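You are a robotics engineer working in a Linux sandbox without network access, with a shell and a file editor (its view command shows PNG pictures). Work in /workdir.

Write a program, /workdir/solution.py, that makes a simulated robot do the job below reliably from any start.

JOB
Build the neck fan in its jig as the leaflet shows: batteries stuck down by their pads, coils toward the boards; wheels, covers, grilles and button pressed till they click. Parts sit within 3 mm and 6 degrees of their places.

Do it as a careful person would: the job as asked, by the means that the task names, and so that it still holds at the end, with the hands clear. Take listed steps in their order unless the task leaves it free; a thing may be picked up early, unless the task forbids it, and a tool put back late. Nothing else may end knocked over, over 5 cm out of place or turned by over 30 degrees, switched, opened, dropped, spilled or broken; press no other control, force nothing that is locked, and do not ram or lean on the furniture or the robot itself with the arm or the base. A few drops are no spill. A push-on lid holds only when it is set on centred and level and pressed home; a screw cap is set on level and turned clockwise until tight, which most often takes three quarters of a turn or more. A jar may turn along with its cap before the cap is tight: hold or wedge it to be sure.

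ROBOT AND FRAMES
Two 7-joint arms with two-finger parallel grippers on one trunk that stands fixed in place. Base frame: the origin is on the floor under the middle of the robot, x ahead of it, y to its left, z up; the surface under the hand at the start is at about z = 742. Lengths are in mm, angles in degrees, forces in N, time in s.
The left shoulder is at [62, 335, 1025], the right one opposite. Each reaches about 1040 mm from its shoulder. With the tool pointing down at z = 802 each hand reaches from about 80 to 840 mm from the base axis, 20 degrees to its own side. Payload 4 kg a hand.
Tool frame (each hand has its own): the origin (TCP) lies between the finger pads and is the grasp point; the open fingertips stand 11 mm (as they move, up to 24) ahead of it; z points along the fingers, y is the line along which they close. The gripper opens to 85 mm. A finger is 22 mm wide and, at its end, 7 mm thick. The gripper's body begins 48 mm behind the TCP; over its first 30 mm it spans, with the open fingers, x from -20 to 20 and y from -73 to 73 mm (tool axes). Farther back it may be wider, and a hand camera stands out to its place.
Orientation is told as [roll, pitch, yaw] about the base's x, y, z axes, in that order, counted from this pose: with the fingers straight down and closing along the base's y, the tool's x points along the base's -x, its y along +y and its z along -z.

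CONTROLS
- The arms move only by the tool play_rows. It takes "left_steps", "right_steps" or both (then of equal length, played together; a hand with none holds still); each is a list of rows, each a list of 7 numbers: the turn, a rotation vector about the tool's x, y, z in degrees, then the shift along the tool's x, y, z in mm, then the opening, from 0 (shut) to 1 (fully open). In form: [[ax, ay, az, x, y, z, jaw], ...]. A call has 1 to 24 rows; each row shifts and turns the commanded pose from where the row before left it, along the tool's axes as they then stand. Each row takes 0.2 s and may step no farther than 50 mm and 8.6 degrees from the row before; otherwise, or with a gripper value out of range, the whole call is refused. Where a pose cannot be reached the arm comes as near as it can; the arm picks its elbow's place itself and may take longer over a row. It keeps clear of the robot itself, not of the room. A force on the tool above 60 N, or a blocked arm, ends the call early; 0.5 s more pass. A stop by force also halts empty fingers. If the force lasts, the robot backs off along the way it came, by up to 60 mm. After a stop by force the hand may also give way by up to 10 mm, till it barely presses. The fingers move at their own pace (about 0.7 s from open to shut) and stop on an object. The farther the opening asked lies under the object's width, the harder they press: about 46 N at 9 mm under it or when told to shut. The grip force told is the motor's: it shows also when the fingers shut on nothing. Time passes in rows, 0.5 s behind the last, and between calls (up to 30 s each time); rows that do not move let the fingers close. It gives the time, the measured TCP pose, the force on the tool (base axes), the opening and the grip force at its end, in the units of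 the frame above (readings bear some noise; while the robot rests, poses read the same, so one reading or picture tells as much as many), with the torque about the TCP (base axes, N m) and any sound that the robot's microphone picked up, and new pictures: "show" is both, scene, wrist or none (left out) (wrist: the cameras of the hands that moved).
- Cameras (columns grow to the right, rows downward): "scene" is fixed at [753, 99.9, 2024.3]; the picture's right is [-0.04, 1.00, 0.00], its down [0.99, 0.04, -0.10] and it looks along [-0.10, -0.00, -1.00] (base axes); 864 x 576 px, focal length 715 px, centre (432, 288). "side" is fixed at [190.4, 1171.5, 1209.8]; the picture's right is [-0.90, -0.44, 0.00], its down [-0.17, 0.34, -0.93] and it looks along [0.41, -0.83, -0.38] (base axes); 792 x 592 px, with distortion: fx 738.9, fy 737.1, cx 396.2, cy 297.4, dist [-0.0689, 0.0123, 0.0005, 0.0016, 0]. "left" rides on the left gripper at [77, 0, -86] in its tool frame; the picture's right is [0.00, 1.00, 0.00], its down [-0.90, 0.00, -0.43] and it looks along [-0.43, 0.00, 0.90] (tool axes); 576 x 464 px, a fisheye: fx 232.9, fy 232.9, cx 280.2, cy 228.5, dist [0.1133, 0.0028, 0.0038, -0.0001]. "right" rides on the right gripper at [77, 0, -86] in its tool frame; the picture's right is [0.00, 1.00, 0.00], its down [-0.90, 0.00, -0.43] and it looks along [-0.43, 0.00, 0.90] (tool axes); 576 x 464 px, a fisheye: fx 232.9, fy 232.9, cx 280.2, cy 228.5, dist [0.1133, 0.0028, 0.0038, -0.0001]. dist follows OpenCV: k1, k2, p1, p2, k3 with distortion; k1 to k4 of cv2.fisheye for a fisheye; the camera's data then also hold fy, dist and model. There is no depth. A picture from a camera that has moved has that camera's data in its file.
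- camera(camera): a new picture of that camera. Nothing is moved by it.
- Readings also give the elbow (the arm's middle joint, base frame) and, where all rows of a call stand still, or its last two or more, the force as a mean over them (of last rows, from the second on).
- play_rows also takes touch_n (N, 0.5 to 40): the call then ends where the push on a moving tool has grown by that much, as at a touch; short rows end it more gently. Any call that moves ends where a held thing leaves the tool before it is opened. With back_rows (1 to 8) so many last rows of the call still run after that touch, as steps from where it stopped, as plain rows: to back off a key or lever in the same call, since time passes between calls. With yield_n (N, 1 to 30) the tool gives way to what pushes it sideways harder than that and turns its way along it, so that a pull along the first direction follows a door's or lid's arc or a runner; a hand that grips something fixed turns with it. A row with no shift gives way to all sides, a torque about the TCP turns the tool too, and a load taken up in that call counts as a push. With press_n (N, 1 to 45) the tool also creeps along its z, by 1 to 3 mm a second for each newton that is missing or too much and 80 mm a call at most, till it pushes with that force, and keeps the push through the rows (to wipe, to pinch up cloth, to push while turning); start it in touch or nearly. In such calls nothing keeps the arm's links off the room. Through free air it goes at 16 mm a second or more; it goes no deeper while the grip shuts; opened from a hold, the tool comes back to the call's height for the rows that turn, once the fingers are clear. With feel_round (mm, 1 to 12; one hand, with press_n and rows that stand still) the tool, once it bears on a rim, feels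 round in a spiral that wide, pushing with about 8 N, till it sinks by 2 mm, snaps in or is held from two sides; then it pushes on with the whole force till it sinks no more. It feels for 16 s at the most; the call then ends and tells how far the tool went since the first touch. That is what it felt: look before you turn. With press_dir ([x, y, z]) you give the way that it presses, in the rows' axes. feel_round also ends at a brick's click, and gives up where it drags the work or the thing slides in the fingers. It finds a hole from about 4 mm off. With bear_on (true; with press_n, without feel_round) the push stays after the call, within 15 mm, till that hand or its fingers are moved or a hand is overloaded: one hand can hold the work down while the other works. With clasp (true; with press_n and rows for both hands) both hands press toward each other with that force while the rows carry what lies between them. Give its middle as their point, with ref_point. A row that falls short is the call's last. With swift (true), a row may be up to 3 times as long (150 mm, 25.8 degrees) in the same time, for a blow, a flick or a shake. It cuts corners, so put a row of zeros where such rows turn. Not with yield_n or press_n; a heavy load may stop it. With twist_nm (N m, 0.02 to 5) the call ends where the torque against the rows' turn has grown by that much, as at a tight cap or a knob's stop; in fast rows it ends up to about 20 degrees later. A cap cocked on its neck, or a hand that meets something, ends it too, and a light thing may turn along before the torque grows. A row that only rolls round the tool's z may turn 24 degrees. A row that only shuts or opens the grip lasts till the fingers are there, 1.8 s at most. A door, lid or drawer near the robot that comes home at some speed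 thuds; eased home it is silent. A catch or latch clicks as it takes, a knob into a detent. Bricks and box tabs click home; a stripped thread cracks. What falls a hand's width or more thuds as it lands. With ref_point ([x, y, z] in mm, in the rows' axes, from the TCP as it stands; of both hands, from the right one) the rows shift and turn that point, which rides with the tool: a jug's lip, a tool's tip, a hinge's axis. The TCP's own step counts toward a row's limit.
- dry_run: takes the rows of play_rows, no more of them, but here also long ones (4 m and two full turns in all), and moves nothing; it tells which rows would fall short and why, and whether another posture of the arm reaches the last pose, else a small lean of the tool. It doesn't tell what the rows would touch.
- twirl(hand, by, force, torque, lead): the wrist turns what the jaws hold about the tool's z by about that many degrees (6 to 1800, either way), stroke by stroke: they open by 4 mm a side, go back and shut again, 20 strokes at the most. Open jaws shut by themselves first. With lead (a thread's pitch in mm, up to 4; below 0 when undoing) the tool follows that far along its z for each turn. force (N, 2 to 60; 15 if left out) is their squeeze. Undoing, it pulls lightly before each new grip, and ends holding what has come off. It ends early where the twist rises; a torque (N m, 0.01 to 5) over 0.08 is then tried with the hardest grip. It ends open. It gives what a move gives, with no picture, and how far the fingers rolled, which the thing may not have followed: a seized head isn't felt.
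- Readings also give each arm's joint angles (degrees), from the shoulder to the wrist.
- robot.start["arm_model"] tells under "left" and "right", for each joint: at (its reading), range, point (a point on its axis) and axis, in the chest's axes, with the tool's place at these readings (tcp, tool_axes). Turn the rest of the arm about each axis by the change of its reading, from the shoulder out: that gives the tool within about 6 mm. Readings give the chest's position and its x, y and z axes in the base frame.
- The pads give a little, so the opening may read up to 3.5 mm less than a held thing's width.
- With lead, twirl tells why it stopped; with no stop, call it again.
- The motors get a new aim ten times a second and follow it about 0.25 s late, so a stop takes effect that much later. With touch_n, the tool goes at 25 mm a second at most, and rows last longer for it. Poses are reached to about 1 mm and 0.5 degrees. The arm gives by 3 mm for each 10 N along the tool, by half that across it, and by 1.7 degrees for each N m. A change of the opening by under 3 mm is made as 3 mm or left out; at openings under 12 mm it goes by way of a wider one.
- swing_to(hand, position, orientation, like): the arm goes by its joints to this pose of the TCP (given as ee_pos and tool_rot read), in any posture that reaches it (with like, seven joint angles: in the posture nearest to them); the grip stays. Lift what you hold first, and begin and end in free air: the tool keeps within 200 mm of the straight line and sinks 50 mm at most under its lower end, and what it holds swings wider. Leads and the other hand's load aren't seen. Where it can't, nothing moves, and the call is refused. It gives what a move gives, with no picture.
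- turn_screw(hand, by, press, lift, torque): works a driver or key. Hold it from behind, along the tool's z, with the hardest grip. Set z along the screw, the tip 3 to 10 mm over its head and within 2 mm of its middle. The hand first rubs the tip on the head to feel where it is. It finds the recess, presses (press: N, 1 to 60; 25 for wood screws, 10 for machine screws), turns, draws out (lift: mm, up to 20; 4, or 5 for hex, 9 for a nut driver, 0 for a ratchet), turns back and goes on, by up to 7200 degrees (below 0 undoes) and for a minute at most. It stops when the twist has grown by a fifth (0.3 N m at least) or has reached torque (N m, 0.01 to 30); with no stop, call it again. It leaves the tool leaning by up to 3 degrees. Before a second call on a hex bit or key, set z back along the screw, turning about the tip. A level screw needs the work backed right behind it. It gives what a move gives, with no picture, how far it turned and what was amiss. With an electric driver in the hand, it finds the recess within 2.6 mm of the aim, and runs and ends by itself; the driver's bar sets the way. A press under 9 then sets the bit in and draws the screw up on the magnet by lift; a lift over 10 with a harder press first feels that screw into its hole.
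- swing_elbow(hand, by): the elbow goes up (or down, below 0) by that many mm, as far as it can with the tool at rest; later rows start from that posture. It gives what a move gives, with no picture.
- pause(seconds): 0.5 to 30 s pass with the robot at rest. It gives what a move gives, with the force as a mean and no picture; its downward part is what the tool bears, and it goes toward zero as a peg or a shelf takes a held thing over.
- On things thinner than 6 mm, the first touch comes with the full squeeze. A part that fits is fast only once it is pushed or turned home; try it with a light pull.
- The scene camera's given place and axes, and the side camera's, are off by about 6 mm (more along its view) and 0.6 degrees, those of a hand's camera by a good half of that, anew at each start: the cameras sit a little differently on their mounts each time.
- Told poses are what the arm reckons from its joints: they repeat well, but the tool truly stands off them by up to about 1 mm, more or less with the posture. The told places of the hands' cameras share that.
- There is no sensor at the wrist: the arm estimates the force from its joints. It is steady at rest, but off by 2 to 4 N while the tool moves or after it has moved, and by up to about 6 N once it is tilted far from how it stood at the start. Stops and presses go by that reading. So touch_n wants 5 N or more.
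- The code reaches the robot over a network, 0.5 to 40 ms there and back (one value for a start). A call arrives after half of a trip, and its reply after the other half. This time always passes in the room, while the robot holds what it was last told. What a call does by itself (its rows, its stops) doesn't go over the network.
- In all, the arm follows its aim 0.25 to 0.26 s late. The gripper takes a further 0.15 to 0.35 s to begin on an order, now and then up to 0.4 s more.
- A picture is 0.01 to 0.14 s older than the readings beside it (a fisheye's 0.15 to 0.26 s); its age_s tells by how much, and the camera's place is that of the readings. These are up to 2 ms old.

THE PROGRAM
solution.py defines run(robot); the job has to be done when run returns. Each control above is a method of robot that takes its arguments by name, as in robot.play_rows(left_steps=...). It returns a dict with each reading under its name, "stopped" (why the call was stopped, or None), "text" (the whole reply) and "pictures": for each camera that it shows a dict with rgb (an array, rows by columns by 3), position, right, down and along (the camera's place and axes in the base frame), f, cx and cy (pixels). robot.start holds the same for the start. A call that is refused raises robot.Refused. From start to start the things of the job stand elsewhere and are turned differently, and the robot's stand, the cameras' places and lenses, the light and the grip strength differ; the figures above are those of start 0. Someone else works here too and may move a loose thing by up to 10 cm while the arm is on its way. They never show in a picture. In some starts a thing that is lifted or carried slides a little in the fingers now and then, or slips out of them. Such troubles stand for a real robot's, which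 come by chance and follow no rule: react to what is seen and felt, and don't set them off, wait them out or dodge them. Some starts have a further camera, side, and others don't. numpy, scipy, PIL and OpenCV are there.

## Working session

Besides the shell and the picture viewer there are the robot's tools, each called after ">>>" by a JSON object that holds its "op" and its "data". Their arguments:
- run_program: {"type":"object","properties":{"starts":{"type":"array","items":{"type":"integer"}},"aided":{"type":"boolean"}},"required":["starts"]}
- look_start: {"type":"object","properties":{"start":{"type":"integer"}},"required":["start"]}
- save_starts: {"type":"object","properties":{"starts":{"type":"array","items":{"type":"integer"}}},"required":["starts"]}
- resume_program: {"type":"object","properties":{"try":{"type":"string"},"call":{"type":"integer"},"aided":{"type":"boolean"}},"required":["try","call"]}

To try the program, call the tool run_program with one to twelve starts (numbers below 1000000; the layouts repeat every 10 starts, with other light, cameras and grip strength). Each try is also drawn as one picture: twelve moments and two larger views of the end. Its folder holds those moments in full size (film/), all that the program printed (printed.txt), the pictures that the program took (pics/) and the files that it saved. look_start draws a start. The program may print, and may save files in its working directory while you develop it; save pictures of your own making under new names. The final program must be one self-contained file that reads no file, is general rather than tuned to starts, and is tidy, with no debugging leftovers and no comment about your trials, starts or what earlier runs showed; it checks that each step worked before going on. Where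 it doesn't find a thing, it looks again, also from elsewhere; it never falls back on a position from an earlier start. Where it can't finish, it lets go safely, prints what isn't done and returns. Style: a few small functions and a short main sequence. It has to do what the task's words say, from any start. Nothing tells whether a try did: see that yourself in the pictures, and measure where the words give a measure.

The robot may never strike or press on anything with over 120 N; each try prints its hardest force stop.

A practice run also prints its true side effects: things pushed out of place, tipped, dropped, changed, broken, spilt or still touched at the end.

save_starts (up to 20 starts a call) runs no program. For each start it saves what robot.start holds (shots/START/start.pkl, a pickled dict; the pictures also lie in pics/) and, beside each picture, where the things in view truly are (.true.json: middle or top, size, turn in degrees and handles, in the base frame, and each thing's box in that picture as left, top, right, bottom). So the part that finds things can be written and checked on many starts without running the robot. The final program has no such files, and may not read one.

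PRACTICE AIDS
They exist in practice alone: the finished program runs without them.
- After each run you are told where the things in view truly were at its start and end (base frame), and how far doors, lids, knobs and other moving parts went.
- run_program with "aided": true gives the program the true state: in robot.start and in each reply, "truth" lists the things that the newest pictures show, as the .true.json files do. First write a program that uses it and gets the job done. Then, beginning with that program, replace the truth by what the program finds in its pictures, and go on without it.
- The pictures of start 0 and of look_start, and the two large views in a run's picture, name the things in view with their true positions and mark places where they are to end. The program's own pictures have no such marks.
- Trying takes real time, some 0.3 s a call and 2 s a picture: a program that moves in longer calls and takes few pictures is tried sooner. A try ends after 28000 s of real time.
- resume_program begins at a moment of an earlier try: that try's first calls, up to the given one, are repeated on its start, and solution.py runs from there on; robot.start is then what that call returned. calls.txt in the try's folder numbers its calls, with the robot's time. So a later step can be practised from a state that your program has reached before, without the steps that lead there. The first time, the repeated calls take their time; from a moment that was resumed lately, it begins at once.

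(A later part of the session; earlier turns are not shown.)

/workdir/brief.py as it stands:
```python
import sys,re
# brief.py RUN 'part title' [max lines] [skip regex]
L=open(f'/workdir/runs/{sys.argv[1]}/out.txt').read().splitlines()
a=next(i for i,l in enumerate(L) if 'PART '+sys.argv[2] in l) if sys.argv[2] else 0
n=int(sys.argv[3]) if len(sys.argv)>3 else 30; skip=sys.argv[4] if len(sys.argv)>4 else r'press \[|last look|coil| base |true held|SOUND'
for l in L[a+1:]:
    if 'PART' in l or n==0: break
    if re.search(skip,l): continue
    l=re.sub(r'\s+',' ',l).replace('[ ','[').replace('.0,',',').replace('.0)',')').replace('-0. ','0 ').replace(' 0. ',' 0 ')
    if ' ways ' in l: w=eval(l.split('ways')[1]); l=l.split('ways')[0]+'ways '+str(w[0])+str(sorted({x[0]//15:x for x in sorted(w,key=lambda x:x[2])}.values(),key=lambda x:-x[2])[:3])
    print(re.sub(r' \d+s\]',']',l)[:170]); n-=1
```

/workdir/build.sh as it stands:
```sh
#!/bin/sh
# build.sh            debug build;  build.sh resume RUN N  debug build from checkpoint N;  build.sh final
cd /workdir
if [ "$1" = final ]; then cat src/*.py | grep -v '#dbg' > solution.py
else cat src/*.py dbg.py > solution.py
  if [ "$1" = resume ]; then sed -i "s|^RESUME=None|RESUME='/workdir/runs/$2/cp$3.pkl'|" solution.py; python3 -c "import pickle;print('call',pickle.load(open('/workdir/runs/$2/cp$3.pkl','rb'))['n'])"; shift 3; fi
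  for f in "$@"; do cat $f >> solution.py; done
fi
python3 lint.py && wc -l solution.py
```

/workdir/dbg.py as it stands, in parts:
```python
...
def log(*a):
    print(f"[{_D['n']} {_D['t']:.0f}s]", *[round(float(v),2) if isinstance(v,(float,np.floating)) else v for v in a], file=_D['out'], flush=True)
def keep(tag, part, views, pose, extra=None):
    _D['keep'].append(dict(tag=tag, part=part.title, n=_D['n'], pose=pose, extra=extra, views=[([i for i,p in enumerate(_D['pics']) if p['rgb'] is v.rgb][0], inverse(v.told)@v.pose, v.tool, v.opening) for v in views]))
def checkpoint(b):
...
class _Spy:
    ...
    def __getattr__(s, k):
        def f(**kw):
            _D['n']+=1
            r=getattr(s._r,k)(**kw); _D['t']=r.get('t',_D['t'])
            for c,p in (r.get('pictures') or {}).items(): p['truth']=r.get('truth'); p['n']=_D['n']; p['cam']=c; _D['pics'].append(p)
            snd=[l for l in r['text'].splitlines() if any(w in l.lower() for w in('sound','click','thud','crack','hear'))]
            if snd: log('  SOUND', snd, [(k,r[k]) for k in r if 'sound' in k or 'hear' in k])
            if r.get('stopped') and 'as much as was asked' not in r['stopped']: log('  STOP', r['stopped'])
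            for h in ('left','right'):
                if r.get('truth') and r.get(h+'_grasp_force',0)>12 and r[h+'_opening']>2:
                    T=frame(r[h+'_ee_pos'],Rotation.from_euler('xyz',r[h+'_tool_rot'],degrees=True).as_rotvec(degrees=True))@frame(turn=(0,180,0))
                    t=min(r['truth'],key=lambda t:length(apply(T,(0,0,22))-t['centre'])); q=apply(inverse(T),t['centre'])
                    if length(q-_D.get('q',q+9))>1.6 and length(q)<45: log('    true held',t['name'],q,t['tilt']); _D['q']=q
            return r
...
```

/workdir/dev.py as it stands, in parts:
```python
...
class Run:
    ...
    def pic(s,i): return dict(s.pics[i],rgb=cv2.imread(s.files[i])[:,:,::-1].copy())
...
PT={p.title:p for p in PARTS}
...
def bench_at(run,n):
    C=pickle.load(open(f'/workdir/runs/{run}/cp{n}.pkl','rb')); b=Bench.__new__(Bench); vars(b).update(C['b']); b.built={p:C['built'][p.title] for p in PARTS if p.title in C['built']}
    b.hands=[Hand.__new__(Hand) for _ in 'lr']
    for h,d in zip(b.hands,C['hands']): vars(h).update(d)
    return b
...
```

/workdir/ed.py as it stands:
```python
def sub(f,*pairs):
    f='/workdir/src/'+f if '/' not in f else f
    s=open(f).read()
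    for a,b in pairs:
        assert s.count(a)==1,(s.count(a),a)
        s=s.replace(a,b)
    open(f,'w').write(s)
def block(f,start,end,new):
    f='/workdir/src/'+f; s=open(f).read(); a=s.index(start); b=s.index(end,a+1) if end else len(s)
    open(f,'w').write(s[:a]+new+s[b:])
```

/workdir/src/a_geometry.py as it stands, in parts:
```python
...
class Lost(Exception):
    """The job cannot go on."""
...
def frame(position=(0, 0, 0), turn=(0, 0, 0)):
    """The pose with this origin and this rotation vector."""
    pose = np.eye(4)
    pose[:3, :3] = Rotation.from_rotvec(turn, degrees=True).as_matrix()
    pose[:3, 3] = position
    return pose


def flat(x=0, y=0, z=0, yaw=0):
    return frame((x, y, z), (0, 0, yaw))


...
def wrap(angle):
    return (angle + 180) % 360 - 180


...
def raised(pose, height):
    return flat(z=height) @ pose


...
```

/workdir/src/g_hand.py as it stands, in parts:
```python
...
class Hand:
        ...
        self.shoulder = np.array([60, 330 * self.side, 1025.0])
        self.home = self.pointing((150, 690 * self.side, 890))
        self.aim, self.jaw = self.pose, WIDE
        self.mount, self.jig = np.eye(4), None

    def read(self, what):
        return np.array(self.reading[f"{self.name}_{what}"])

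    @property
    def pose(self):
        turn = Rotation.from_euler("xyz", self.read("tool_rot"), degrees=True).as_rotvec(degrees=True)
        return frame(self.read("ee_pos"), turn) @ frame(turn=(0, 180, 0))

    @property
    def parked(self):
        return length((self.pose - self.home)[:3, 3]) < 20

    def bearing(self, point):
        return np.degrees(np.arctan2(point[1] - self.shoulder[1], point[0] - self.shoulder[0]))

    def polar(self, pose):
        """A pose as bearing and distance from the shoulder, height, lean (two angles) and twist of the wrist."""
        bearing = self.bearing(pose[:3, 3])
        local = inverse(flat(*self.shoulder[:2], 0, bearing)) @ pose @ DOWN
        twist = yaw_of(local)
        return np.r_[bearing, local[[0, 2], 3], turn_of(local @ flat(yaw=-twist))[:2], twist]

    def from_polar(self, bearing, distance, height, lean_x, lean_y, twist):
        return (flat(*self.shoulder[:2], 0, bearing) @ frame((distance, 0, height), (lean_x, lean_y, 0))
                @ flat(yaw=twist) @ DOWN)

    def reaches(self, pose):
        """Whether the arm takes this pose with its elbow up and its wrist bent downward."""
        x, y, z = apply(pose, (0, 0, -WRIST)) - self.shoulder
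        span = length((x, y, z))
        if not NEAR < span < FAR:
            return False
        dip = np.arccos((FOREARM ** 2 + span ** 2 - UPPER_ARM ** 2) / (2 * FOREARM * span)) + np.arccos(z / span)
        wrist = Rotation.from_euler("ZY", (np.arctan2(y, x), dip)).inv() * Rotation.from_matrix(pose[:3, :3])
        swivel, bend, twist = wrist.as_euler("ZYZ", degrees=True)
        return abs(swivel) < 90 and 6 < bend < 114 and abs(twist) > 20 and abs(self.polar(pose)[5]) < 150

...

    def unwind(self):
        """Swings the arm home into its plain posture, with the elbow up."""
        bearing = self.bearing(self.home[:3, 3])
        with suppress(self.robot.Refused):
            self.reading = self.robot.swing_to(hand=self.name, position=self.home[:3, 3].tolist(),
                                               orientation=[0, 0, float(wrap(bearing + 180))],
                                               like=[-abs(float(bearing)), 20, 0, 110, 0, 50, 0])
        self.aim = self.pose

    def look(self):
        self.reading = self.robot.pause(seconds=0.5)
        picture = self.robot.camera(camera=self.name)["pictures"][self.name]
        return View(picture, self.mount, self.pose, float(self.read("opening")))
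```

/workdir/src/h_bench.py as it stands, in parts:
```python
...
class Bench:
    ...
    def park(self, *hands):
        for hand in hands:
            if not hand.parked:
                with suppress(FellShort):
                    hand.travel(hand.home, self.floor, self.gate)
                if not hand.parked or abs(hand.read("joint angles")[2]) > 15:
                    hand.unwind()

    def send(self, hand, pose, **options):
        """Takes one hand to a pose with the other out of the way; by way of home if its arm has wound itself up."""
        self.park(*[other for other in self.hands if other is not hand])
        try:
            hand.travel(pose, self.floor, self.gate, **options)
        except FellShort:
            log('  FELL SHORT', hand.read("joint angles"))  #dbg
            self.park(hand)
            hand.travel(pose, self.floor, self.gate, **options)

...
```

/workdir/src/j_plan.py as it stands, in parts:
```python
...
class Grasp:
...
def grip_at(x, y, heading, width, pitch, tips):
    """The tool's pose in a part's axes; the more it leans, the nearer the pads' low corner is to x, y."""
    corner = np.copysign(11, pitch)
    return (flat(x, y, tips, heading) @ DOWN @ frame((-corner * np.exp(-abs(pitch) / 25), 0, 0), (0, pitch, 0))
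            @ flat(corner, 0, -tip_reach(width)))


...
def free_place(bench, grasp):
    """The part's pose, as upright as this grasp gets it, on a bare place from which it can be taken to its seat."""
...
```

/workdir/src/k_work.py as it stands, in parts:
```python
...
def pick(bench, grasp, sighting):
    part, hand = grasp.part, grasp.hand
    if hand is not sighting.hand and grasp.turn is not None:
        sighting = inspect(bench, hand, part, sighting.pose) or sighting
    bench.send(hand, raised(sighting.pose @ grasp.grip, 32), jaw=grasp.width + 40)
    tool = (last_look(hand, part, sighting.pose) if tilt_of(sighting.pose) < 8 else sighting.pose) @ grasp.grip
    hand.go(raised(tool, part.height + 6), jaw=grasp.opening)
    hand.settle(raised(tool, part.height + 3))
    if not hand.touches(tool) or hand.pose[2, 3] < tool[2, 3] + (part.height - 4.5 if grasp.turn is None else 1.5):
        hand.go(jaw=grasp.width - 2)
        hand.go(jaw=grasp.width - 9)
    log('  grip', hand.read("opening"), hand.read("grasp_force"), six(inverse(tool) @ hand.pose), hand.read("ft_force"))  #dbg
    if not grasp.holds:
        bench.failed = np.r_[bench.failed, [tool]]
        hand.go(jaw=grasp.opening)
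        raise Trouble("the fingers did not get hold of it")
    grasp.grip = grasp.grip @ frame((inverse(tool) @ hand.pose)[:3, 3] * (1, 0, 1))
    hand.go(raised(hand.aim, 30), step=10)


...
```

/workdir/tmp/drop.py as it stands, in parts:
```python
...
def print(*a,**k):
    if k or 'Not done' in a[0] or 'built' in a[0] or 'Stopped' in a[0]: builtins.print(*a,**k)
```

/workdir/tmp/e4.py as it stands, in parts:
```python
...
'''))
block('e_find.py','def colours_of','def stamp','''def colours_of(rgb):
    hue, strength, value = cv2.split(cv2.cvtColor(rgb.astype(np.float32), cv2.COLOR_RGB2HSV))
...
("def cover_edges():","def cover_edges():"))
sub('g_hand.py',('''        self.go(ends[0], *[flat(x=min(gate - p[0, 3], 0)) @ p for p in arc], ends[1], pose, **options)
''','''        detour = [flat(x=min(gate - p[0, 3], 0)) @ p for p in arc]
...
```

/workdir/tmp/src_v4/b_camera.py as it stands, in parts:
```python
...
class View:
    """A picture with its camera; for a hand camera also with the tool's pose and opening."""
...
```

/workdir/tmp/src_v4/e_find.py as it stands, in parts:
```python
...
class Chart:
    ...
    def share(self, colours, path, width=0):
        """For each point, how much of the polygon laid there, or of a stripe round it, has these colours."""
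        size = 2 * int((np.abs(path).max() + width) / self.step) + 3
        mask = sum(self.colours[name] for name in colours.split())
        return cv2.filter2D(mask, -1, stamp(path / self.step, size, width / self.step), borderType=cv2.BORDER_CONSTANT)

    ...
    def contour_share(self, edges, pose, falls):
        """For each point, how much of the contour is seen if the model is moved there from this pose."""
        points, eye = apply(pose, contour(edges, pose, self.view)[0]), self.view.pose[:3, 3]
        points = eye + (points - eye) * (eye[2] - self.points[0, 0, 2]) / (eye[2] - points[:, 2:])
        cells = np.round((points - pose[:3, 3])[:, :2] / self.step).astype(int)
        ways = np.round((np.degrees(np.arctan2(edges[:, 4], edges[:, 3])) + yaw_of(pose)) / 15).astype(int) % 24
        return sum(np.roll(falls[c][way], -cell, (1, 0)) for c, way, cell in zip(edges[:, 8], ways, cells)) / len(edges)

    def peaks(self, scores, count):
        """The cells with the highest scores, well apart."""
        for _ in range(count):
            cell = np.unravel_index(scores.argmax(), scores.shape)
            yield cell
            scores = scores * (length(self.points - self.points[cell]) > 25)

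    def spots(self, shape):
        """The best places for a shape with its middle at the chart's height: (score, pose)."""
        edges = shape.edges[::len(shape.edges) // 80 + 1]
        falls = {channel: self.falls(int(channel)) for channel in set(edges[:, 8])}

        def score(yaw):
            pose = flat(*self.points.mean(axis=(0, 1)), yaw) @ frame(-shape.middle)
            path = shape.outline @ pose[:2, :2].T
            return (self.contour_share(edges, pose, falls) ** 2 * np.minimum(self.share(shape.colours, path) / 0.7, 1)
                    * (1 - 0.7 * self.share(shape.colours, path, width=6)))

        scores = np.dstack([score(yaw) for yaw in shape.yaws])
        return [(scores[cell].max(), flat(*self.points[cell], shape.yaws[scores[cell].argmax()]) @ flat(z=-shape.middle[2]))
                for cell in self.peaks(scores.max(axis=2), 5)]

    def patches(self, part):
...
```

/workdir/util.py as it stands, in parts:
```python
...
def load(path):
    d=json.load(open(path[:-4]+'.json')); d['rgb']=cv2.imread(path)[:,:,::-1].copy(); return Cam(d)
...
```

```bash
cd /workdir; free -m; cat /sys/fs/cgroup/memory.max /sys/fs/cgroup/memory.events 2>/dev/null; grep -v '^\.' tmp/conf.txt; wc -l tmp/conf.txt; pgrep -f conf.py; tail -n 2 runs/033_start43/out.txt runs/033_start49/out.txt | cut -c1-150; tail -n 3 runs/033_start43/printed.txt; python3 brief.py 033_start32 'right board' 24 'SOUND|coil'; grep -h "END\|FELL" runs/033_*/out.txt
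```

```text
               total        used        free      shared  buff/cache   available
Mem:            3984         371        3431          13         424        3612
Swap:              0           0           0
54 tmp/conf.txt
==> runs/033_start43/out.txt <==
[606 993s]   CHECK left battery [-0.99  0.11 -0.2   0.    0.01 -0.17] rise -0.2 [-18.36  75.07   2.49   0.     0.    -0.25]
[606 993s] PART right board

==> runs/033_start49/out.txt <==
[654 1100s]   CHECK left battery [-0.93 -0.05 -0.51 -0.   -0.01  0.09] rise -0.5 [-17.88  74.82   2.21   0.    -0.     0.13]
[654 1100s] PART right board
right motor: it is no longer where it was
[582] spots right board [(0.46, 872, -196, 733), (0.2, 580, -50, 733), (0.2, 588, 146, 733), (0.17, 588, 104, 733)]
[592] spots right board [(0.56, 874, -197, 733), (0, 852, -184, 733), (0, 876, -171, 733), (0, 869, -221, 733)]
[592] seen right board right [873.5 -196.77 0.18 0 0. -57.5 ] 0.73
[592] grasp right turn None pitch 48 cost 44.37 96.37 [8.68 816.6 760.02 19.39 -43.91 23.82]
[599] last look [0.35 -0.35 0 0 0. -0.32] 0.67
[603] true held control board [-9.38 -5.62 23.87] 0
[604] grip 8.4 25.4 [-0.26 0.61 -0.11 -0.11 0.2 0.19] [-0.7 0.8 1.9]
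[608] set down [424. 20. 732.55 0 0 -106.12] [-0.01 0.57 0.18] [87.9 56.6 23. 109.5 -117.6 -33.1 31.2]
[619] spots right board [(0.86, 425, 21, 733), (0, 494, -49, 733), (0, 499, 25, 733), (0, 491, -21, 733)]
[619] seen right board right [424.52 20.26 0.4 0 0. -105.73] 0.83
[619] grasp right turn 0 pitch 0 cost 3.27 3.84 [43.41 501.9 761.03 0 0 -59.14]
[622] last look [0.08 -0.07 0.06 0 0 -0.06] 0.83
[629] true held control board [-0.87 -5.31 23.63] 0
[630] grip 8.4 25.1 [-0.16 -0.59 0.49 0.3 -0.3 -0.08] [-0.4 -0.1 1.4]
[632] FELL SHORT [8. 89. -107.7 58.2 -81. -105.2 175.3]
[638] TROUBLE the arm fell short
[642] set down [424.52 20.26 732.95 0 0. -105.73] [0.26 1.12 -0.04] [6.4 83.9 -88.1 93.3 -95.9 -87.6 64.6]
[653] spots right board [(0.85, 425, 20, 733), (0, 491, -7, 733), (0, 495, -45, 733), (0, 488, 37, 733)]
[653] seen right board right [425.33 20.26 0.45 0 0. -106.07] 0.79
[653] grasp right turn 0 pitch 0 cost 3.27 3.84 [43.35 502.46 761.09 0 0 -59.42]
[656] last look [-0.13 -0.34 0.01 0 0 -0.13] 0.85
[661] grip 8.4 26.2 [-0.05 -0.34 -0.11 -0.1 -0.1 0 ] [0.5 -0.9 3. ]
[663] FELL SHORT [7.6 82.3 -92.5 56.8 -95. -96.3 175.3]
[667] STOP stopped in row 17 (right hand): the held thing left the tool; the commanded pose is now the measured one
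[632 1070s]   FELL SHORT [   8.    89.  -107.7   58.2  -81.  -105.2  175.3]
[663 1135s]   FELL SHORT [  7.6  82.3 -92.5  56.8 -95.  -96.3 175.3]
[687 1177s]   FELL SHORT [ -64.1   91.3 -109.1   86.8  -87.4 -109.1  175.3]
[930 1898s] END real 2283 cpu 351 pics 228
[1030 1920s]   FELL SHORT [ 12.1  73.9 -17.5  31.5  22.4  43.4  -9.1]
[1177 2190s] END real 2555 cpu 187 pics 259
[1351 2692s] END real 2894 cpu 243 pics 296
[1135 2206s] END real 2556 cpu 162 pics 248
[640 1127s]   FELL SHORT [  94.    48.9   44.6  115.6   43.2   16.3 -115.5]
[1001 1850s] END real 2328 cpu 139 pics 217
[1204 2273s] END real 2604 cpu 198 pics 261
[1156 2054s] END real 2418 cpu 173 pics 251
```

```bash
cd /workdir && sed -n '604,609p;630,642p;663,690p' runs/033_start32/calls.txt | tr '\n' ';'; echo; python3 brief.py 033_start32 'right board' 40 'SOUND|coil' | tail -n 16; grep -B4 -A3 FELL runs/033_start36/out.txt runs/033_start44/out.txt | cut -d/ -f3- | cut -c1-190; grep -h "set down" runs/0[23]*/out.txt | sed 's/.*\] \[/[/' | sort | uniq | awk '{print}' | tr -s ' ' | tr '\n' ' ' | cut -c1-5000
```

```text
604 1023.5 s play_rows;605 1024.8 s play_rows;606 1030.3 s play_rows;607 1032.3 s play_rows;608 1034.9 s play_rows;609 1036.0 s play_rows;630 1064.9 s play_rows;631 1066.2 s play_rows;632 1070.3 s play_rows;633 1076.4 s play_rows;634 1078.9 s play_rows;635 1090.0 s play_rows;636 1092.0 s play_rows;637 1092.7 s play_rows;638 1093.4 s play_rows;639 1098.8 s play_rows;640 1100.4 s play_rows;641 1102.9 s play_rows;642 1104.0 s play_rows;663 1139.9 s play_rows;664 1141.7 s play_rows;665 1145.5 s play_rows;666 1146.3 s play_rows;667 1149.0 s play_rows;668 1150.0 s pause;669 1150.0 s camera;670 1153.0 s play_rows;671 1154.0 s pause;672 1154.0 s camera;673 1158.3 s play_rows;674 1159.4 s pause;675 1159.4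 s camera;676 1164.5 s play_rows;677 1165.5 s pause;678 1165.5 s camera;679 1169.2 s play_rows;680 1170.3 s pause;681 1170.3 s camera;682 1174.0 s play_rows;683 1175.0 s pause;684 1175.1 s camera;685 1177.1 s play_rows;686 1181.4 s play_rows;687 1193.4 s swing_to;688 1198.7 s play_rows;689 1200.0 s play_rows;690 1201.0 s pause;
[667] TROUBLE it slipped out of the fingers
[677] spots right board [(0.01, 425, -609, 733), (0, 404, -596, 733), (0, 377, -604, 733), (0, 457, -611, 733)]
[677] seen right board right [442. -620.18 119.32 0 0 -93.3 ] 0.05
[687] FELL SHORT [-64.1 91.3 -109.1 86.8 -87.4 -109.1 175.3]
[693] ways (18, 0.06, -94)[(133, 0.04, -39), (88, 0.16, -42), (101, 0.13, -50)]
[693] any way [437.34 -622.13 127.04 -18.12 -132.17 -126.33] tilt 133.41 0.04
[696] spots right board [(0.2, 578, -50, 733), (0.19, 588, 146, 733), (0.17, 626, 142, 733), (0.16, 586, 104, 733)]
[706] spots right board [(0.15, 597, -8, 757), (0.13, 597, -12, 769), (0.13, 597, -5, 745), (0.13, 620, -49, 757)]
[706] seen right board right [596.13 -7.18 27.13 -1.42 32.18 -92.94] 0.29
[718] ways (33, 0.23, -67)[(95, 0.23, -41), (125, 0.23, -46), (33, 0.23, -67)]
[718] any way [593.64 -17.44 33.84 87.15 -38.76 -158.89] tilt 95.39 0.23
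[729] spots right board [(0.15, 609, 104, 757), (0.14, 608, 107, 769), (0.14, 610, 102, 745), (0.13, 622, 144, 757)]
[729] seen right board left [640.29 142.4 25.1 0 0 84.1 ] 0.27
[741] ways (8, 0.25, -103)[(114, 0.23, -71), (136, 0.2, -74), (95, 0.2, -92)]
[741] any way [635.94 136.31 35.52 6.85 -114.27 -98.24] tilt 114.47 0.23
[752] spots right board [(0.02, 191, -471, 733), (0.02, 192, -446, 733), (0, 182, -495, 733), (0, 188, -529, 733)]
out.txt-[1012 1875s] PART right grille
out.txt-[1015 1882s]    spots right grille [(0.97, 906.0, -94.0, 736.0), (0.15, 736.0, -224.0, 736.0), (0.14, 734.0, -174.0, 736.0), (0.13, 788.0, -176.0, 736.0)]
out.txt-[1025 1902s]   seen right grille right [901.75 -87.14   0.56  -0.     0.    -0.  ] 1.0
out.txt-[1025 1902s]   grasp right turn None pitch 32 cost 54.0 91.47 [ 16.1  870.72 763.84  -0.61 -31.99  -1.1 ]
out.txt:[1030 1920s]   FELL SHORT [ 12.1  73.9 -17.5  31.5  22.4  43.4  -9.1]
out.txt-[1036 1937s]   last look [ 0.07  0.02 -0.02 -0.   -0.   -0.  ] 1.0
out.txt-[1041 1944s]   grip 41.6 35.4 [ 0.41 -0.07 -0.31  0.16  0.1  -0.25] [-0.2  1.2  0.5]
out.txt-[1045 1957s]   set down [424.    52.   735.83   0.    -0.   -28.62] [ 0.03 -0.32  1.44] [ 85.1  52.1  32.1 103.6  16.4  23.3 -93.8]
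[ 0. 43.1 -20.8 104.8 24.6 36.2 -20.9] [ 2.5 39.4 -24.6 116.9 31.1 30.1 -29.3] [ 3.8 41.3 -28. 110.4 31.6 36.8 -4.7] [ 33.6 79.3 38. 80.1 19.5 72.4 -134.7] [ 39.9 51.6 -8.6 80. 9. 49.2 -125.8] [ 4.1 45.2 -44.7 125.6 71.1 40. 47.2] [ 4.9 38.6 -21.1 116.8 26.9 29.3 -25.8] [ 42. 82.6 30.2 58.1 12.4 100.5 -140.3] [ 43.2 51.7 -2.3 80.7 2.2 47.6 -120.5] [ 5.5 63.9 -28.2 54.3 31.5 65.2 59.6] [ 50.5 48.4 14.5 89.5 -15.5 44.4 -107.9] [ 51.7 49.7 20.8 88.3 -11.9 48.7 -112.2] [ 57. 75.8 21.7 68.5 17.2 93.9 -146.6] [ 6.1 57.3 -14.4 67.2 14.6 65.2 2.6] [ 6.2 86.1 -57.4 62.1 16.3 90.6 121.9] [ 6.4 83.9 -88.1 93.3 -95.9 -87.6 64.6] [ 6.6 37.9 -19. 117.1 25.1 28.5 -24.5] [ 60.7 75.5 6.9 36.6 21.6 96.6 -136.1] [ 60.9 75.4 7.7 36. 20.8 97. -135.7] [ 61. 75.8 8.1 35.4 20.4 97.4 -135.6] [ 63.4 86. 31.6 50.7 11.3 104.3 -138.8] [ 65. 48.7 10.9 92.8 20.2 47.6 -120.6] [ 65.4 49.5 11.4 93.3 20.2 46.2 -121. ] [ 66. 62.4 23.1 69.8 4.2 71.2 -131.2] [ 66.6 66.6 21.6 62. 9.5 80.9 -134.4] [ 7. 56.9 -12.2 67.8 12.8 64.4 4.5] [ 7.5 64.5 -33.3 57.8 32.7 65.9 -3.5] [ 70.1 76.1 -0.5 73. 52.3 90.8 -155.3] [ 70.2 69.4 -27.4 69.6 69.6 100.2 -152.7] [ 75.9 52.3 5.4 109.3 72.8 46.5 -154. ] [ 76.6 80.2 4.3 58.3 52.4 92.7 -143.2] [ 78.9 78.6 -6. 45.9 63. 98.2 -114.6] [ 79. 83.2 4.3 48.9 53.2 96.3 -137.9] [ 79.8 82.7 21.3 54.9 37.2 88. -134.8] [ 8.6 37.2 -15.8 117.4 21. 27.6 -20.4] [ 80.1 69.3 26.1 77.6 25.8 67.1 -133.6] [ 82.3 83.5 13.4 48.9 45. 92.8 -134.9] [ 84.5 77.6 17.3 67.4 40. 84.6 -142.5] [ 85.5 77.3 9.8 67.3 45.9 88.1 -145.9] [ 86.6 79.1 23.8 70. 33.4 80.4 -140.9] [ 87. 70.8 2.6 72.9 48.9 88.3 -143.4] [ 87.6 78.6 18.6 65.3 39. 84.9 -140.7] [ 87.9 56.6 23. 109.5 -117.6 -33.1 31.2] [ 88.9 81.1 25.1 43.4 37.3 91.5 -122. ] [ 9.2 47.3 -36.8 103.7 40.4 43. 26.5] [ 9.8 38.6 -17.7 115.9 23.2 28.7 -22.3] [ 90. 82.8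 35.4 66.2 23.1 78.7 -132.3] [ 90. 83.9 36.3 59.7 24.1 80.8 -128.9] [ 90.3 84.3 37.5 59.3 22.9 80.9 -128.1] [ 92.4 61.6 39.6 108.1 37.5 23.1 -127.3] [ 93.1 56.2 9.9 81.4 37.1 70.8 -136.7] [ 93.2 55.3 38.6 110.2 27.5 20.2 -111.5] [ 94.1 62.3 14.5 78.9 37.8 77. -135.9] [ 95.3 74.4 9. 81. 74.6 67.4 -152.1] [ 95.9 72. 9.5 86. 74.7 66.6 -155.1] [ -0.6 65.6 -24.8 50.8 24.4 67.8 -5. ] [ -1. 36.1 -20.9 129.2 33.6 4.5 4.6] [ -3.3 57.7 -51.7 104.6 42.6 28.7 34.9] [ -4.8 55.8 -17.2 70.6 17.4 56.3 -16.8] [ -4.9 34.5 10.2 124.6 -15.2 21.9 -82.7] [ -8.1 65.2 -56.2 102. 39.8 28. 46.4] [ -8.3 64.1 -56.5 102.5 39.1 27.8 46.5] [ -8.6 70.2 -60.2 70.7 47.8 59.1 46.6] [ 0.06 0.67 -0.14] [ 0.12 0.18 -0.71] [ 0.12 -0.67 -0.08] [ 0.38 -0.25 2.73] [ 0.5 0.62 -0.12] [ 0.62 -0.38 0.14] [ 0.92 -0.63 1.52] [ 10.3 37.2 -13.2 117. 17.4 27.6 -17.8] [ 10.3 48.4 -36.9 102.1 40.3 43.6 28. ] [ 10.5 47.6 -21.3 92.3 22.8 44.4 -28.4] [ 10.6 45. -30.2 105. 38.2 31.8 -17.9] [ 11.5 36.8 -11.7 117.7 15.6 26.5 -16.4] [ 11.7 46.2 -28.1 108.6 22.8 11.2 19.6] [ 11.8 48.2 -18.6 92.7 20.6 42.5 -26.7] [ 12.2 48.8 -35.3 102.3 40.5 42.3 25.3] [ 12.9 47.3 -27.1 111.6 32.4 6.8 10.5] [ 13.4 36.5 -9.4 117.6 13.1 26.7 -14.6] [ 13.6 85. -64.7 63.1 25.7 88.8 114.9] [ 13.9 48.5 -35.3 100.2 38.2 43.9 -2.4] [ 14. 45.2 -28.3 107.5 34.1 28. 2.5] [ 14.2 36.4 -7.6 117.7 10.2 26.3 -11.4] [ 15. 77.1 -60.7 69.5 33.1 43.9 58.6] [ 15.6 34.5 -9.2 124.1 22. 15. -21.5] [ 16.6 46.1 -26.2 99.3 28.4 41.4 -24.2] [ 16.6 48.6 -38.2 106.3 44.7 41.4 -10.7] [ 16.7 47.7 -23.8 93.7 25.2 44. -20.4] [ 16.8 47.6 -38. 106.2 43.3 41.6 -9.8] [ 17.1 46.8 -24.4 96.9 26.7 42.2 -22.5] [ 17.1 47.8 -36.4 103.9 34. 35.5 34.4] [ 18.1 50.9 -38. 96.7 34.3 40.5 37.4] [ 18.3 39.2 -16.9 115.4 31.2 21.4 -29. ] [ 18.9 39.8 -15.7 115.7 30.3 19.9 -28. ] [ 19. 35.1 -19.6 130.7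 36. 19.8 8.1] [ 19. 39.6 -18.3 113.8 30.8 22.8 -28.4] [ 20.2 56.5 -41.1 87.8 43.5 52.7 29.2] [ 20.8 34.6 -16. 131.8 32.3 17.4 12.1] [ 20.9 52.5 -37.3 94.9 34.6 40.5 36. ] [ 22. 34. -14.2 132.3 29.7 16.8 14.6] [ 22.2 58.5 -16.5 62.8 16.1 60.8 -40.2] [ 22.3 52.8 -28.7 87.1 28.9 51.6 -22.6] [ 22.4 33.8 -12.8 132.5 26.3 15.7 18.3] [ 22.4 48.5 -24.1 95.1 27.3 42.3 -22.8] [ 22.5 44.4 -26.9 108.4 33.3 34.9 -0.9] [ 22.5 48.5 -5.4 90.8 -11.6 43.2 -73.9] [ 22.5 57.7 -43.3 87.7 64.5 58.4 67.8] [ 22.7 57.4 -42.8 87.5 63.5 58. 68. ] [ 22.8 62.5 -46.3 80.9 47.7 70. -6.9] [ 23.3 39. -13.6 114.9 39.3 13.8 -37.5] [ 23.6 56.8 -41.1 87.6 62.6 56.9 68.9] [ 23.7 33.7 -11.6 132.5 24.9 15.3 19.1] [ 24.2 43.6 -20. 108.9 14.2 16.6 23.3] [ 24.3 33.5 -9.8 132.9 22.6 15.4 21.3] [ 24.3 49.5 -28.3 97. 32.7 42. -27.3] [ 24.4 33.4 -10.8 132.2 22.9 15.8 21. ] [ 24.5 53.7 -35.3 88.5 37.4 50.2 30.6] [ 24.6 33.7 -11. 132. 23.9 16.5 20. ] [ 25.1 56. -32. 82.6 34.6 51.4 32.6] [ 25.4 51.9 -26.2 89.5 29.2 45.4 -22.7] [ 25.7 57.7 -38.8 82.4 40.7 54.4 30.9] [ 26.4 51.7 -31. 88.9 32.4 48.4 34.4] [ 27.4 55. -25. 75. 25.4 55.1 -47.4] [ 27.8 60.2 -17.3 60.6 17. 61.5 -45.3] [ 28.2 39.7 -14.4 115.5 44.8 13. -42.2] [ 29.3 40.7 -15.8 109. 24.3 25.2 -21.5] [ 30. 41.6 -15. 109.1 24.8 24.5 -22.1] [ 30.5 42.7 -14.4 102.5 16.4 36.8 -87.7] [ 30.5 42.8 -14.2 102.4 15.9 37. -87.6] [ 30.8 53.3 -27.4 82.1 28.2 51.7 -20.1] [ 31.3 42.
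```

```bash
cd /workdir && python3 - <<'EOF'
from ed import *
sub('e_find.py',('''        def score(yaw):
            pose = flat(*self.points.mean(axis=(0, 1)), yaw) @ frame(-shape.middle)
            path = shape.outline @ pose[:2, :2].T
            return (self.contour_share(edges, pose, falls) ** 2 * np.minimum(self.share(shape.colours, path) / 0.7, 1)
                    * (1 - 0.7 * self.share(shape.colours, path, width=6)))

        scores = np.dstack([score(yaw) for yaw in shape.yaws])
        return [(scores[cell].max(), flat(*self.points[cell], shape.yaws[scores[cell].argmax()]) @ flat(z=-shape.middle[2]))
                for cell in self.peaks(scores.max(axis=2), 5)]
''','''        centre, best, yaws = self.points.mean(axis=(0, 1)), -1, 0
        for yaw in shape.yaws:
            pose = flat(*centre, yaw) @ frame(-shape.middle)
            path = shape.outline @ pose[:2, :2].T
            scores = (self.contour_share(edges, pose, falls) ** 2 * np.minimum(self.share(shape.colours, path) / 0.7, 1)
                      * (1 - 0.7 * self.share(shape.colours, path, width=6)))
            best, yaws = np.maximum(best, scores), np.where(scores > best, yaw, yaws)
        return [(best[cell], raised(flat(*self.points[cell], yaws[cell]), -shape.middle[2]))
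                for cell in self.peaks(best, 5)]
'''),("for channel in set(edges[:, 8])}\n\n","for channel in set(edges[:, 8])}\n"))
sub('g_hand.py',("6 < bend < 114","25 < bend < 114"))
block('g_hand.py','    def unwind(','    def look(','''    def swing(self, pose, bend):
        """Swings the arm by its joints to this pose, with the elbow up and the wrist bent by about that much."""
        turn = Rotation.from_matrix((pose @ frame(turn=(0, 180, 0)))[:3, :3]).as_euler("xyz", degrees=True)
        self.reading = self.robot.swing_to(hand=self.name, position=pose[:3, 3].tolist(), orientation=turn.tolist(),
                                           like=[float(-self.side * self.bearing(pose[:3, 3])), 20, 0, 110, 0, bend, 0])
        self.aim = self.pose

    def unwind(self):
        """Takes the arm home into its plain posture; a wrist that has flipped over has to be straightened first."""
        try:
            self.swing(self.home, 50)
        except self.robot.Refused:
            log('  UNWIND refused', self.read("joint angles"))  #dbg
            with suppress(self.robot.Refused):
                self.swing(self.from_polar(50 * self.side, 600, 1020, 0, -45, 0), 5)
                self.swing(self.home, 50)
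            log('  UNWIND', self.read("joint angles"))  #dbg

''')
sub('g_hand.py',('''    def bearing(self''','''    @property
    def flipped(self):
        return self.read("joint angles")[5] < 0

    def bearing(self'''))
sub('h_bench.py',('if not hand.parked or abs(hand','if not hand.parked or hand.flipped or abs(hand'),
 ('if other is not hand])\n        try','if other is not hand or hand.flipped and "jaw" in options])\n        try'))
sub('/workdir/dbg.py',("if p['rgb'] is v.rgb][0]","if p['id']==id(v.rgb)][-1]"),("_D['pics'].append(p)","_D['pics'].append(dict({k:v for k,v in p.items() if k!='rgb'},id=id(p['rgb'])))"))
EOF
grep -n "self.rgb" src/b_camera.py | head -3
cat > tmp/x1.py <<'EOF'
def build_in(bench, part):
    for h,sg in zip(bench.hands*2,(1,1,-1,-1)):
        bench.park(*bench.hands); log('home',h.read('joint angles'))
        h.swing(h.from_polar(50 * h.side, 600, 1020, 0, -45, 0), 5); log('straight',h.read('joint angles'))
        b=h.bearing(h.home[:3,3])
        try: h.reading=h.robot.swing_to(hand=h.name,position=h.home[:3,3].tolist(),orientation=[0,0,float(wrap(b+180+30*sg))],like=[-abs(b),20,10,110,160*sg,-50,-150*sg]); h.aim=h.pose
        except h.robot.Refused as e: log('refused',e)
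        log('flipped',h.read('joint angles'))
        h.unwind(); log('after',h.read('joint angles'), h.parked)
    raise Lost('x')
EOF
./build.sh resume 012_start10 8 tmp/x1.py; cat tmp/reach.py | head -30
```

```text
17:        self.rgb, self.tool, self.opening = picture["rgb"], tool, opening
18:        self.free = np.pad(np.ones(np.subtract(self.rgb.shape[:2], 8), np.uint8), 4)
19:        r, g, b = cv2.split(cv2.GaussianBlur(self.rgb.astype(np.float32), (0, 0), 0.6))
call 478
1476 solution.py
import sys; sys.path.insert(0,'/workdir')
import dev; from dev import *
rng=np.random.default_rng(0); ims=[]
b=bench_at('025_start20',0)
for t in sys.argv[1].split(','):
    p=PT[t]; G=moving_grasps(b,p); im=np.full((330,760,3),255,np.uint8)
    for q in b.leaflet: cv2.circle(im,(int(400-q[1]/2),int(520-q[0]/2)),1,(150,150,150))
    for x in range(280,1001,40):
        for y in range(-640,781,50):
            if x>b.leaflet[:,0].min()-p.radius and b.leaflet[:,1].min()-p.radius<y<b.leaflet[:,1].max()+p.radius: continue
            ok=np.mean([any(b.allows(g.hand,P@g.grip,g.opening) for g in G) for P in [flat(x,y,b.height,a+rng.uniform(0,45))@frame(-p.middle*[1,1,0]) for a in range(0,180,45)]])
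            cv2.circle(im,(int(400-y/2),int(520-x/2)),7,(0,200,0) if ok==1 else (255,int(255*ok),0),-1)
    for x in (400,600,800,1000): cv2.putText(im,str(x),(725,525-x//2),0,.4,(0,0,0))
    for y in range(-600,800,200): cv2.putText(im,str(y),(385-y//2,325),0,.4,(0,0,0))
    cv2.putText(im,t,(250,40),0,.6,(0,0,0)); ims.append(im)
save('t',grid(ims,2))
```

>>> {"op": "resume_program", "data": {"try": "012_start10", "call": 478}}

```text
start 10: the program ran to its end; ended at 904 s after 13 calls; force stops 0; side effects: none; picture: runs/034_start10/film.png
truly, at the start (base frame, mm): left bare shell middle [642.0, 320.0, 756.0], turned -84.0 degrees; blower motor middle [472.0, 174.0, 751.0], turned 168.0 degrees; window plate middle [697.0, 605.0, 749.0], turned -142.0 degrees; padded battery middle [870.0, -160.0, 754.0], turned 140.0 degrees; charging board middle [853.0, 471.0, 749.0], turned -64.0 degrees; right bare shell middle [710.0, -54.0, 756.0], turned -84.0 degrees; blower motor middle [744.0, -303.0, 751.0], turned 34.0 degrees; window plate middle [596.0, -311.0, 749.0], turned 4.0 degrees; padded battery middle [707.0, -377.0, 754.0], turned 131.0 degrees; control board middle [735.0, -243.0, 749.0], turned -55.0 degrees; neck band middle [575.0, 408.0, 751.0], turned -163.0 degrees; blower wheel middle [594.0, 691.0, 751.0], turned -60.0 degrees; left shell cover middle [352.0, 285.0, 752.0], turned -170.0 degrees; blue intake grille middle [712.0, 412.0, 749.0], turned -76.0 degrees; blower wheel middle [958.0, -305.0, 751.0], turned 148.0 degrees; right shell cover middle [699.0, -154.0, 754.0], turned -89.0 degrees
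truly, at the end (base frame, mm): left bare shell middle [649.0, 201.0, 768.0], turned -84.0 degrees; window plate middle [579.0, 199.0, 781.0], turned -175.0 degrees; padded battery middle [870.0, -160.0, 754.0], turned 140.0 degrees; charging board middle [853.0, 471.0, 749.0], turned -64.0 degrees; right bare shell middle [664.0, 62.0, 768.0], turned -84.0 degrees; window plate middle [595.0, 49.0, 781.0], turned 6.0 degrees; padded battery middle [707.0, -377.0, 754.0], turned 131.0 degrees; control board middle [735.0, -243.0, 749.0], turned -55.0 degrees; neck band middle [575.0, 408.0, 751.0], turned -163.0 degrees; blower wheel middle [579.0, 200.0, 769.0], turned -104.0 degrees; left shell cover middle [352.0, 285.0, 752.0], turned -170.0 degrees; blue intake grille middle [712.0, 412.0, 749.0], turned -76.0 degrees; blower wheel middle [595.0, 50.0, 769.0], turned -138.0 degrees; right shell cover middle [699.0, -154.0, 754.0], turned -89.0 degrees; red intake grille middle [497.0, -150.0, 749.0], turned 117.0 degrees; button cap middle [513.0, -24.0, 750.0], turned -143.0 degrees
Stopped: x.
Not done: right battery, left battery, right board, left board, neck band, right cover, left cover, right button, right grille, left grille
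```

```bash
cd /workdir && cut -c1-260 runs/034_start10/out.txt; python3 - <<'EOF'
import pickle,glob
S=pickle.load(open(glob.glob('shots/*/start.pkl')[0],'rb'))
m=S['arm_model']['right']; print([ (j['range']) for j in (m['joints'] if 'joints' in m else m)])
EOF
```

```text
[478 0s] PART right battery
[479 810s] home [-79.   18.1  -3.1 112.2   1.   49.6  -0.8]
[480 813s] straight [-50.9  17.8  -1.  108.6   1.6   8.6  -1.4]
[481 822s] flipped [ -26.    32.6   73.5  113.4  144.   -61.7 -170.4]
[482 835s] after [-75.2  17.8   1.  112.1  -0.2  49.9   0.5] True
[482 835s] home [-72.8  18.1   4.3 111.9  -1.8  50.1   2.3]
[483 838s] straight [-50.4  17.8  -0.5 108.5   2.3   8.8  -2.3]
[484 847s] flipped [ -62.7   18.    17.2  112.6  172.9  -50.1 -142.3]
[485 858s] after [-74.9  17.9   1.7 112.   -0.8  49.9   1.1] True
[485 858s] home [-75.2  17.8   1.  112.1  -0.2  49.9   0.5]
[486 861s] straight [-51.3  17.9  -1.4 108.7   2.3   8.3  -2.2]
[487 870s] flipped [-123.4   37.5  -72.   110.4 -139.6  -62.9  168.5]
[488 880s] after [-75.2  18.    1.4 111.9  -0.7  50.1   0.9] True
[488 880s] home [-74.9  17.9   1.7 112.   -0.8  49.9   1.1]
[489 883s] straight [-50.9  17.8  -0.8 108.6   0.7   8.6  -0.6]
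[490 892s] flipped [ -86.2   18.7  -13.3  111.7 -174.   -50.   143.5]
[491 904s] after [-74.8  18.    1.5 111.9  -0.4  50.1   0.6] True
[491 904s] END real 39 cpu 0 pics 0Traceback (most recent call last):
  File "<stdin>", line 3, in <module>
TypeError: string indices must be integers, not 'str'
```

```bash
cd /workdir && python3 - <<'EOF'
from ed import *
block('g_hand.py','    def swing(','    def look(','''    def unwind(self):
        """Swings the arm home into its plain posture, with the elbow up."""
        bearing = self.bearing(self.home[:3, 3])
        with suppress(self.robot.Refused):
            self.reading = self.robot.swing_to(hand=self.name, position=self.home[:3, 3].tolist(),
                                               orientation=[0, 0, float(wrap(bearing + 180))],
                                               like=[-abs(float(bearing)), 20, 0, 110, 0, 50, 0])
        self.aim = self.pose

''')
sub('h_bench.py',(' or hand.flipped and "jaw" in options])','])'))
sub('k_work.py',('''    part, hand = grasp.part, grasp.hand
    if hand is not sighting''','''    part, hand = grasp.part, grasp.hand
    if hand.flipped:
        log('  FLIPPED')  #dbg
        bench.park(hand)
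    if hand is not sighting'''))
EOF
./build.sh; python3 - <<'EOF'
import dev
from dev import *
import time
for run in ('033_start32','033_start41','033_start44'):
    r=Run(run); b=bench_at(run,2); i=[i for i,p in enumerate(r.pics) if p['cam']=='scene'][3]
    b.scene=lambda: View(r.pic(i),b.scene_mount)
    for t in ('right board','right wheel'):
      p=PT[t]
      for h in b.hands:
        o=[]
        for pitch in (-40,0,32,48,72):
            x,y,hd,w=p.grips[0]; g=Grasp(p,h,grip_at(x,y,hd,w,pitch,3),w,pitch,None,0); t0=time.time()
            try: P=free_place(b,g); o.append((pitch,*h.polar(P@g.grip)[[0,1,5]].round().astype(int).tolist(),round(time.time()-t0)))
            except Trouble: o.append((pitch,None))
        print(run,t,h.name,o)
EOF
```

```text
1460 solution.py
033_start32 right board left [(-40, -42, 479, -59, 0), (0, -41, 480, 1, 0), (32, -40, 471, -60, 0), (48, -42, 483, 91, 0), (72, -43, 484, 92, 0)]
033_start32 right board right [(-40, 45, 515, 59, 0), (0, 43, 506, 1, 0), (32, 44, 498, -60, 0), (48, 45, 495, -61, 0), (72, 46, 500, -92, 0)]
033_start32 right wheel left [(-40, -41, 482, -59, 0), (0, -40, 478, 0, 0), (32, -40, 475, -61, 0), (48, -42, 478, 91, 0), (72, -43, 478, 92, 0)]
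033_start32 right wheel right [(-40, 45, 509, 59, 0), (0, 44, 505, 0, 0), (32, 44, 502, -61, 0), (48, 45, 500, -61, 0), (72, 46, 505, -92, 0)]
033_start41 right board left [(-40, -43, 547, -119, 0), (0, -43, 555, -29, 0), (32, -43, 558, 61, 0), (48, -43, 556, 61, 0), (72, -45, 550, 92, 0)]
033_start41 right board right [(-40, 36, 443, -119, 0), (0, 36, 512, 1, 0), (32, 37, 506, -91, 0), (48, 37, 506, -91, 0), (72, 50, 397, 122, 0)]
033_start41 right wheel left [(-40, -48, 538, -59, 0), (0, -47, 533, 0, 0), (32, -46, 531, -61, 0), (48, -46, 528, -61, 0), (72, -49, 534, 92, 0)]
033_start41 right wheel right [(-40, 36, 449, -119, 0), (0, 37, 453, 0, 0), (32, 37, 451, -61, 0), (48, 38, 453, -91, 0), (72, 9, 470, 92, 0)]
033_start44 right board left [(-40, -41, 537, -59, 0), (0, -40, 537, 1, 0), (32, -40, 529, -60, 0), (48, -41, 535, 61, 0), (72, -42, 541, 92, 0)]
033_start44 right board right [(-40, 38, 530, 59, 0), (0, 37, 522, 1, 0), (32, 38, 514, -60, 0), (48, 38, 511, -61, 0), (72, 40, 516, -92, 0)]
033_start44 right wheel left [(-40, -38, 516, -89, 0), (0, -37, 516, 0, 0), (32, -36, 513, -61, 0), (48, -38, 510, 61, 0), (72, -39, 516, 92, 0)]
033_start44 right wheel right [(-40, 41, 545, 59, 0), (0, 40, 541, 0, 0), (32, 41, 538, -60, 0), (48, 41, 535, -61, 0), (72, 41, 508, -92, 0)]
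```

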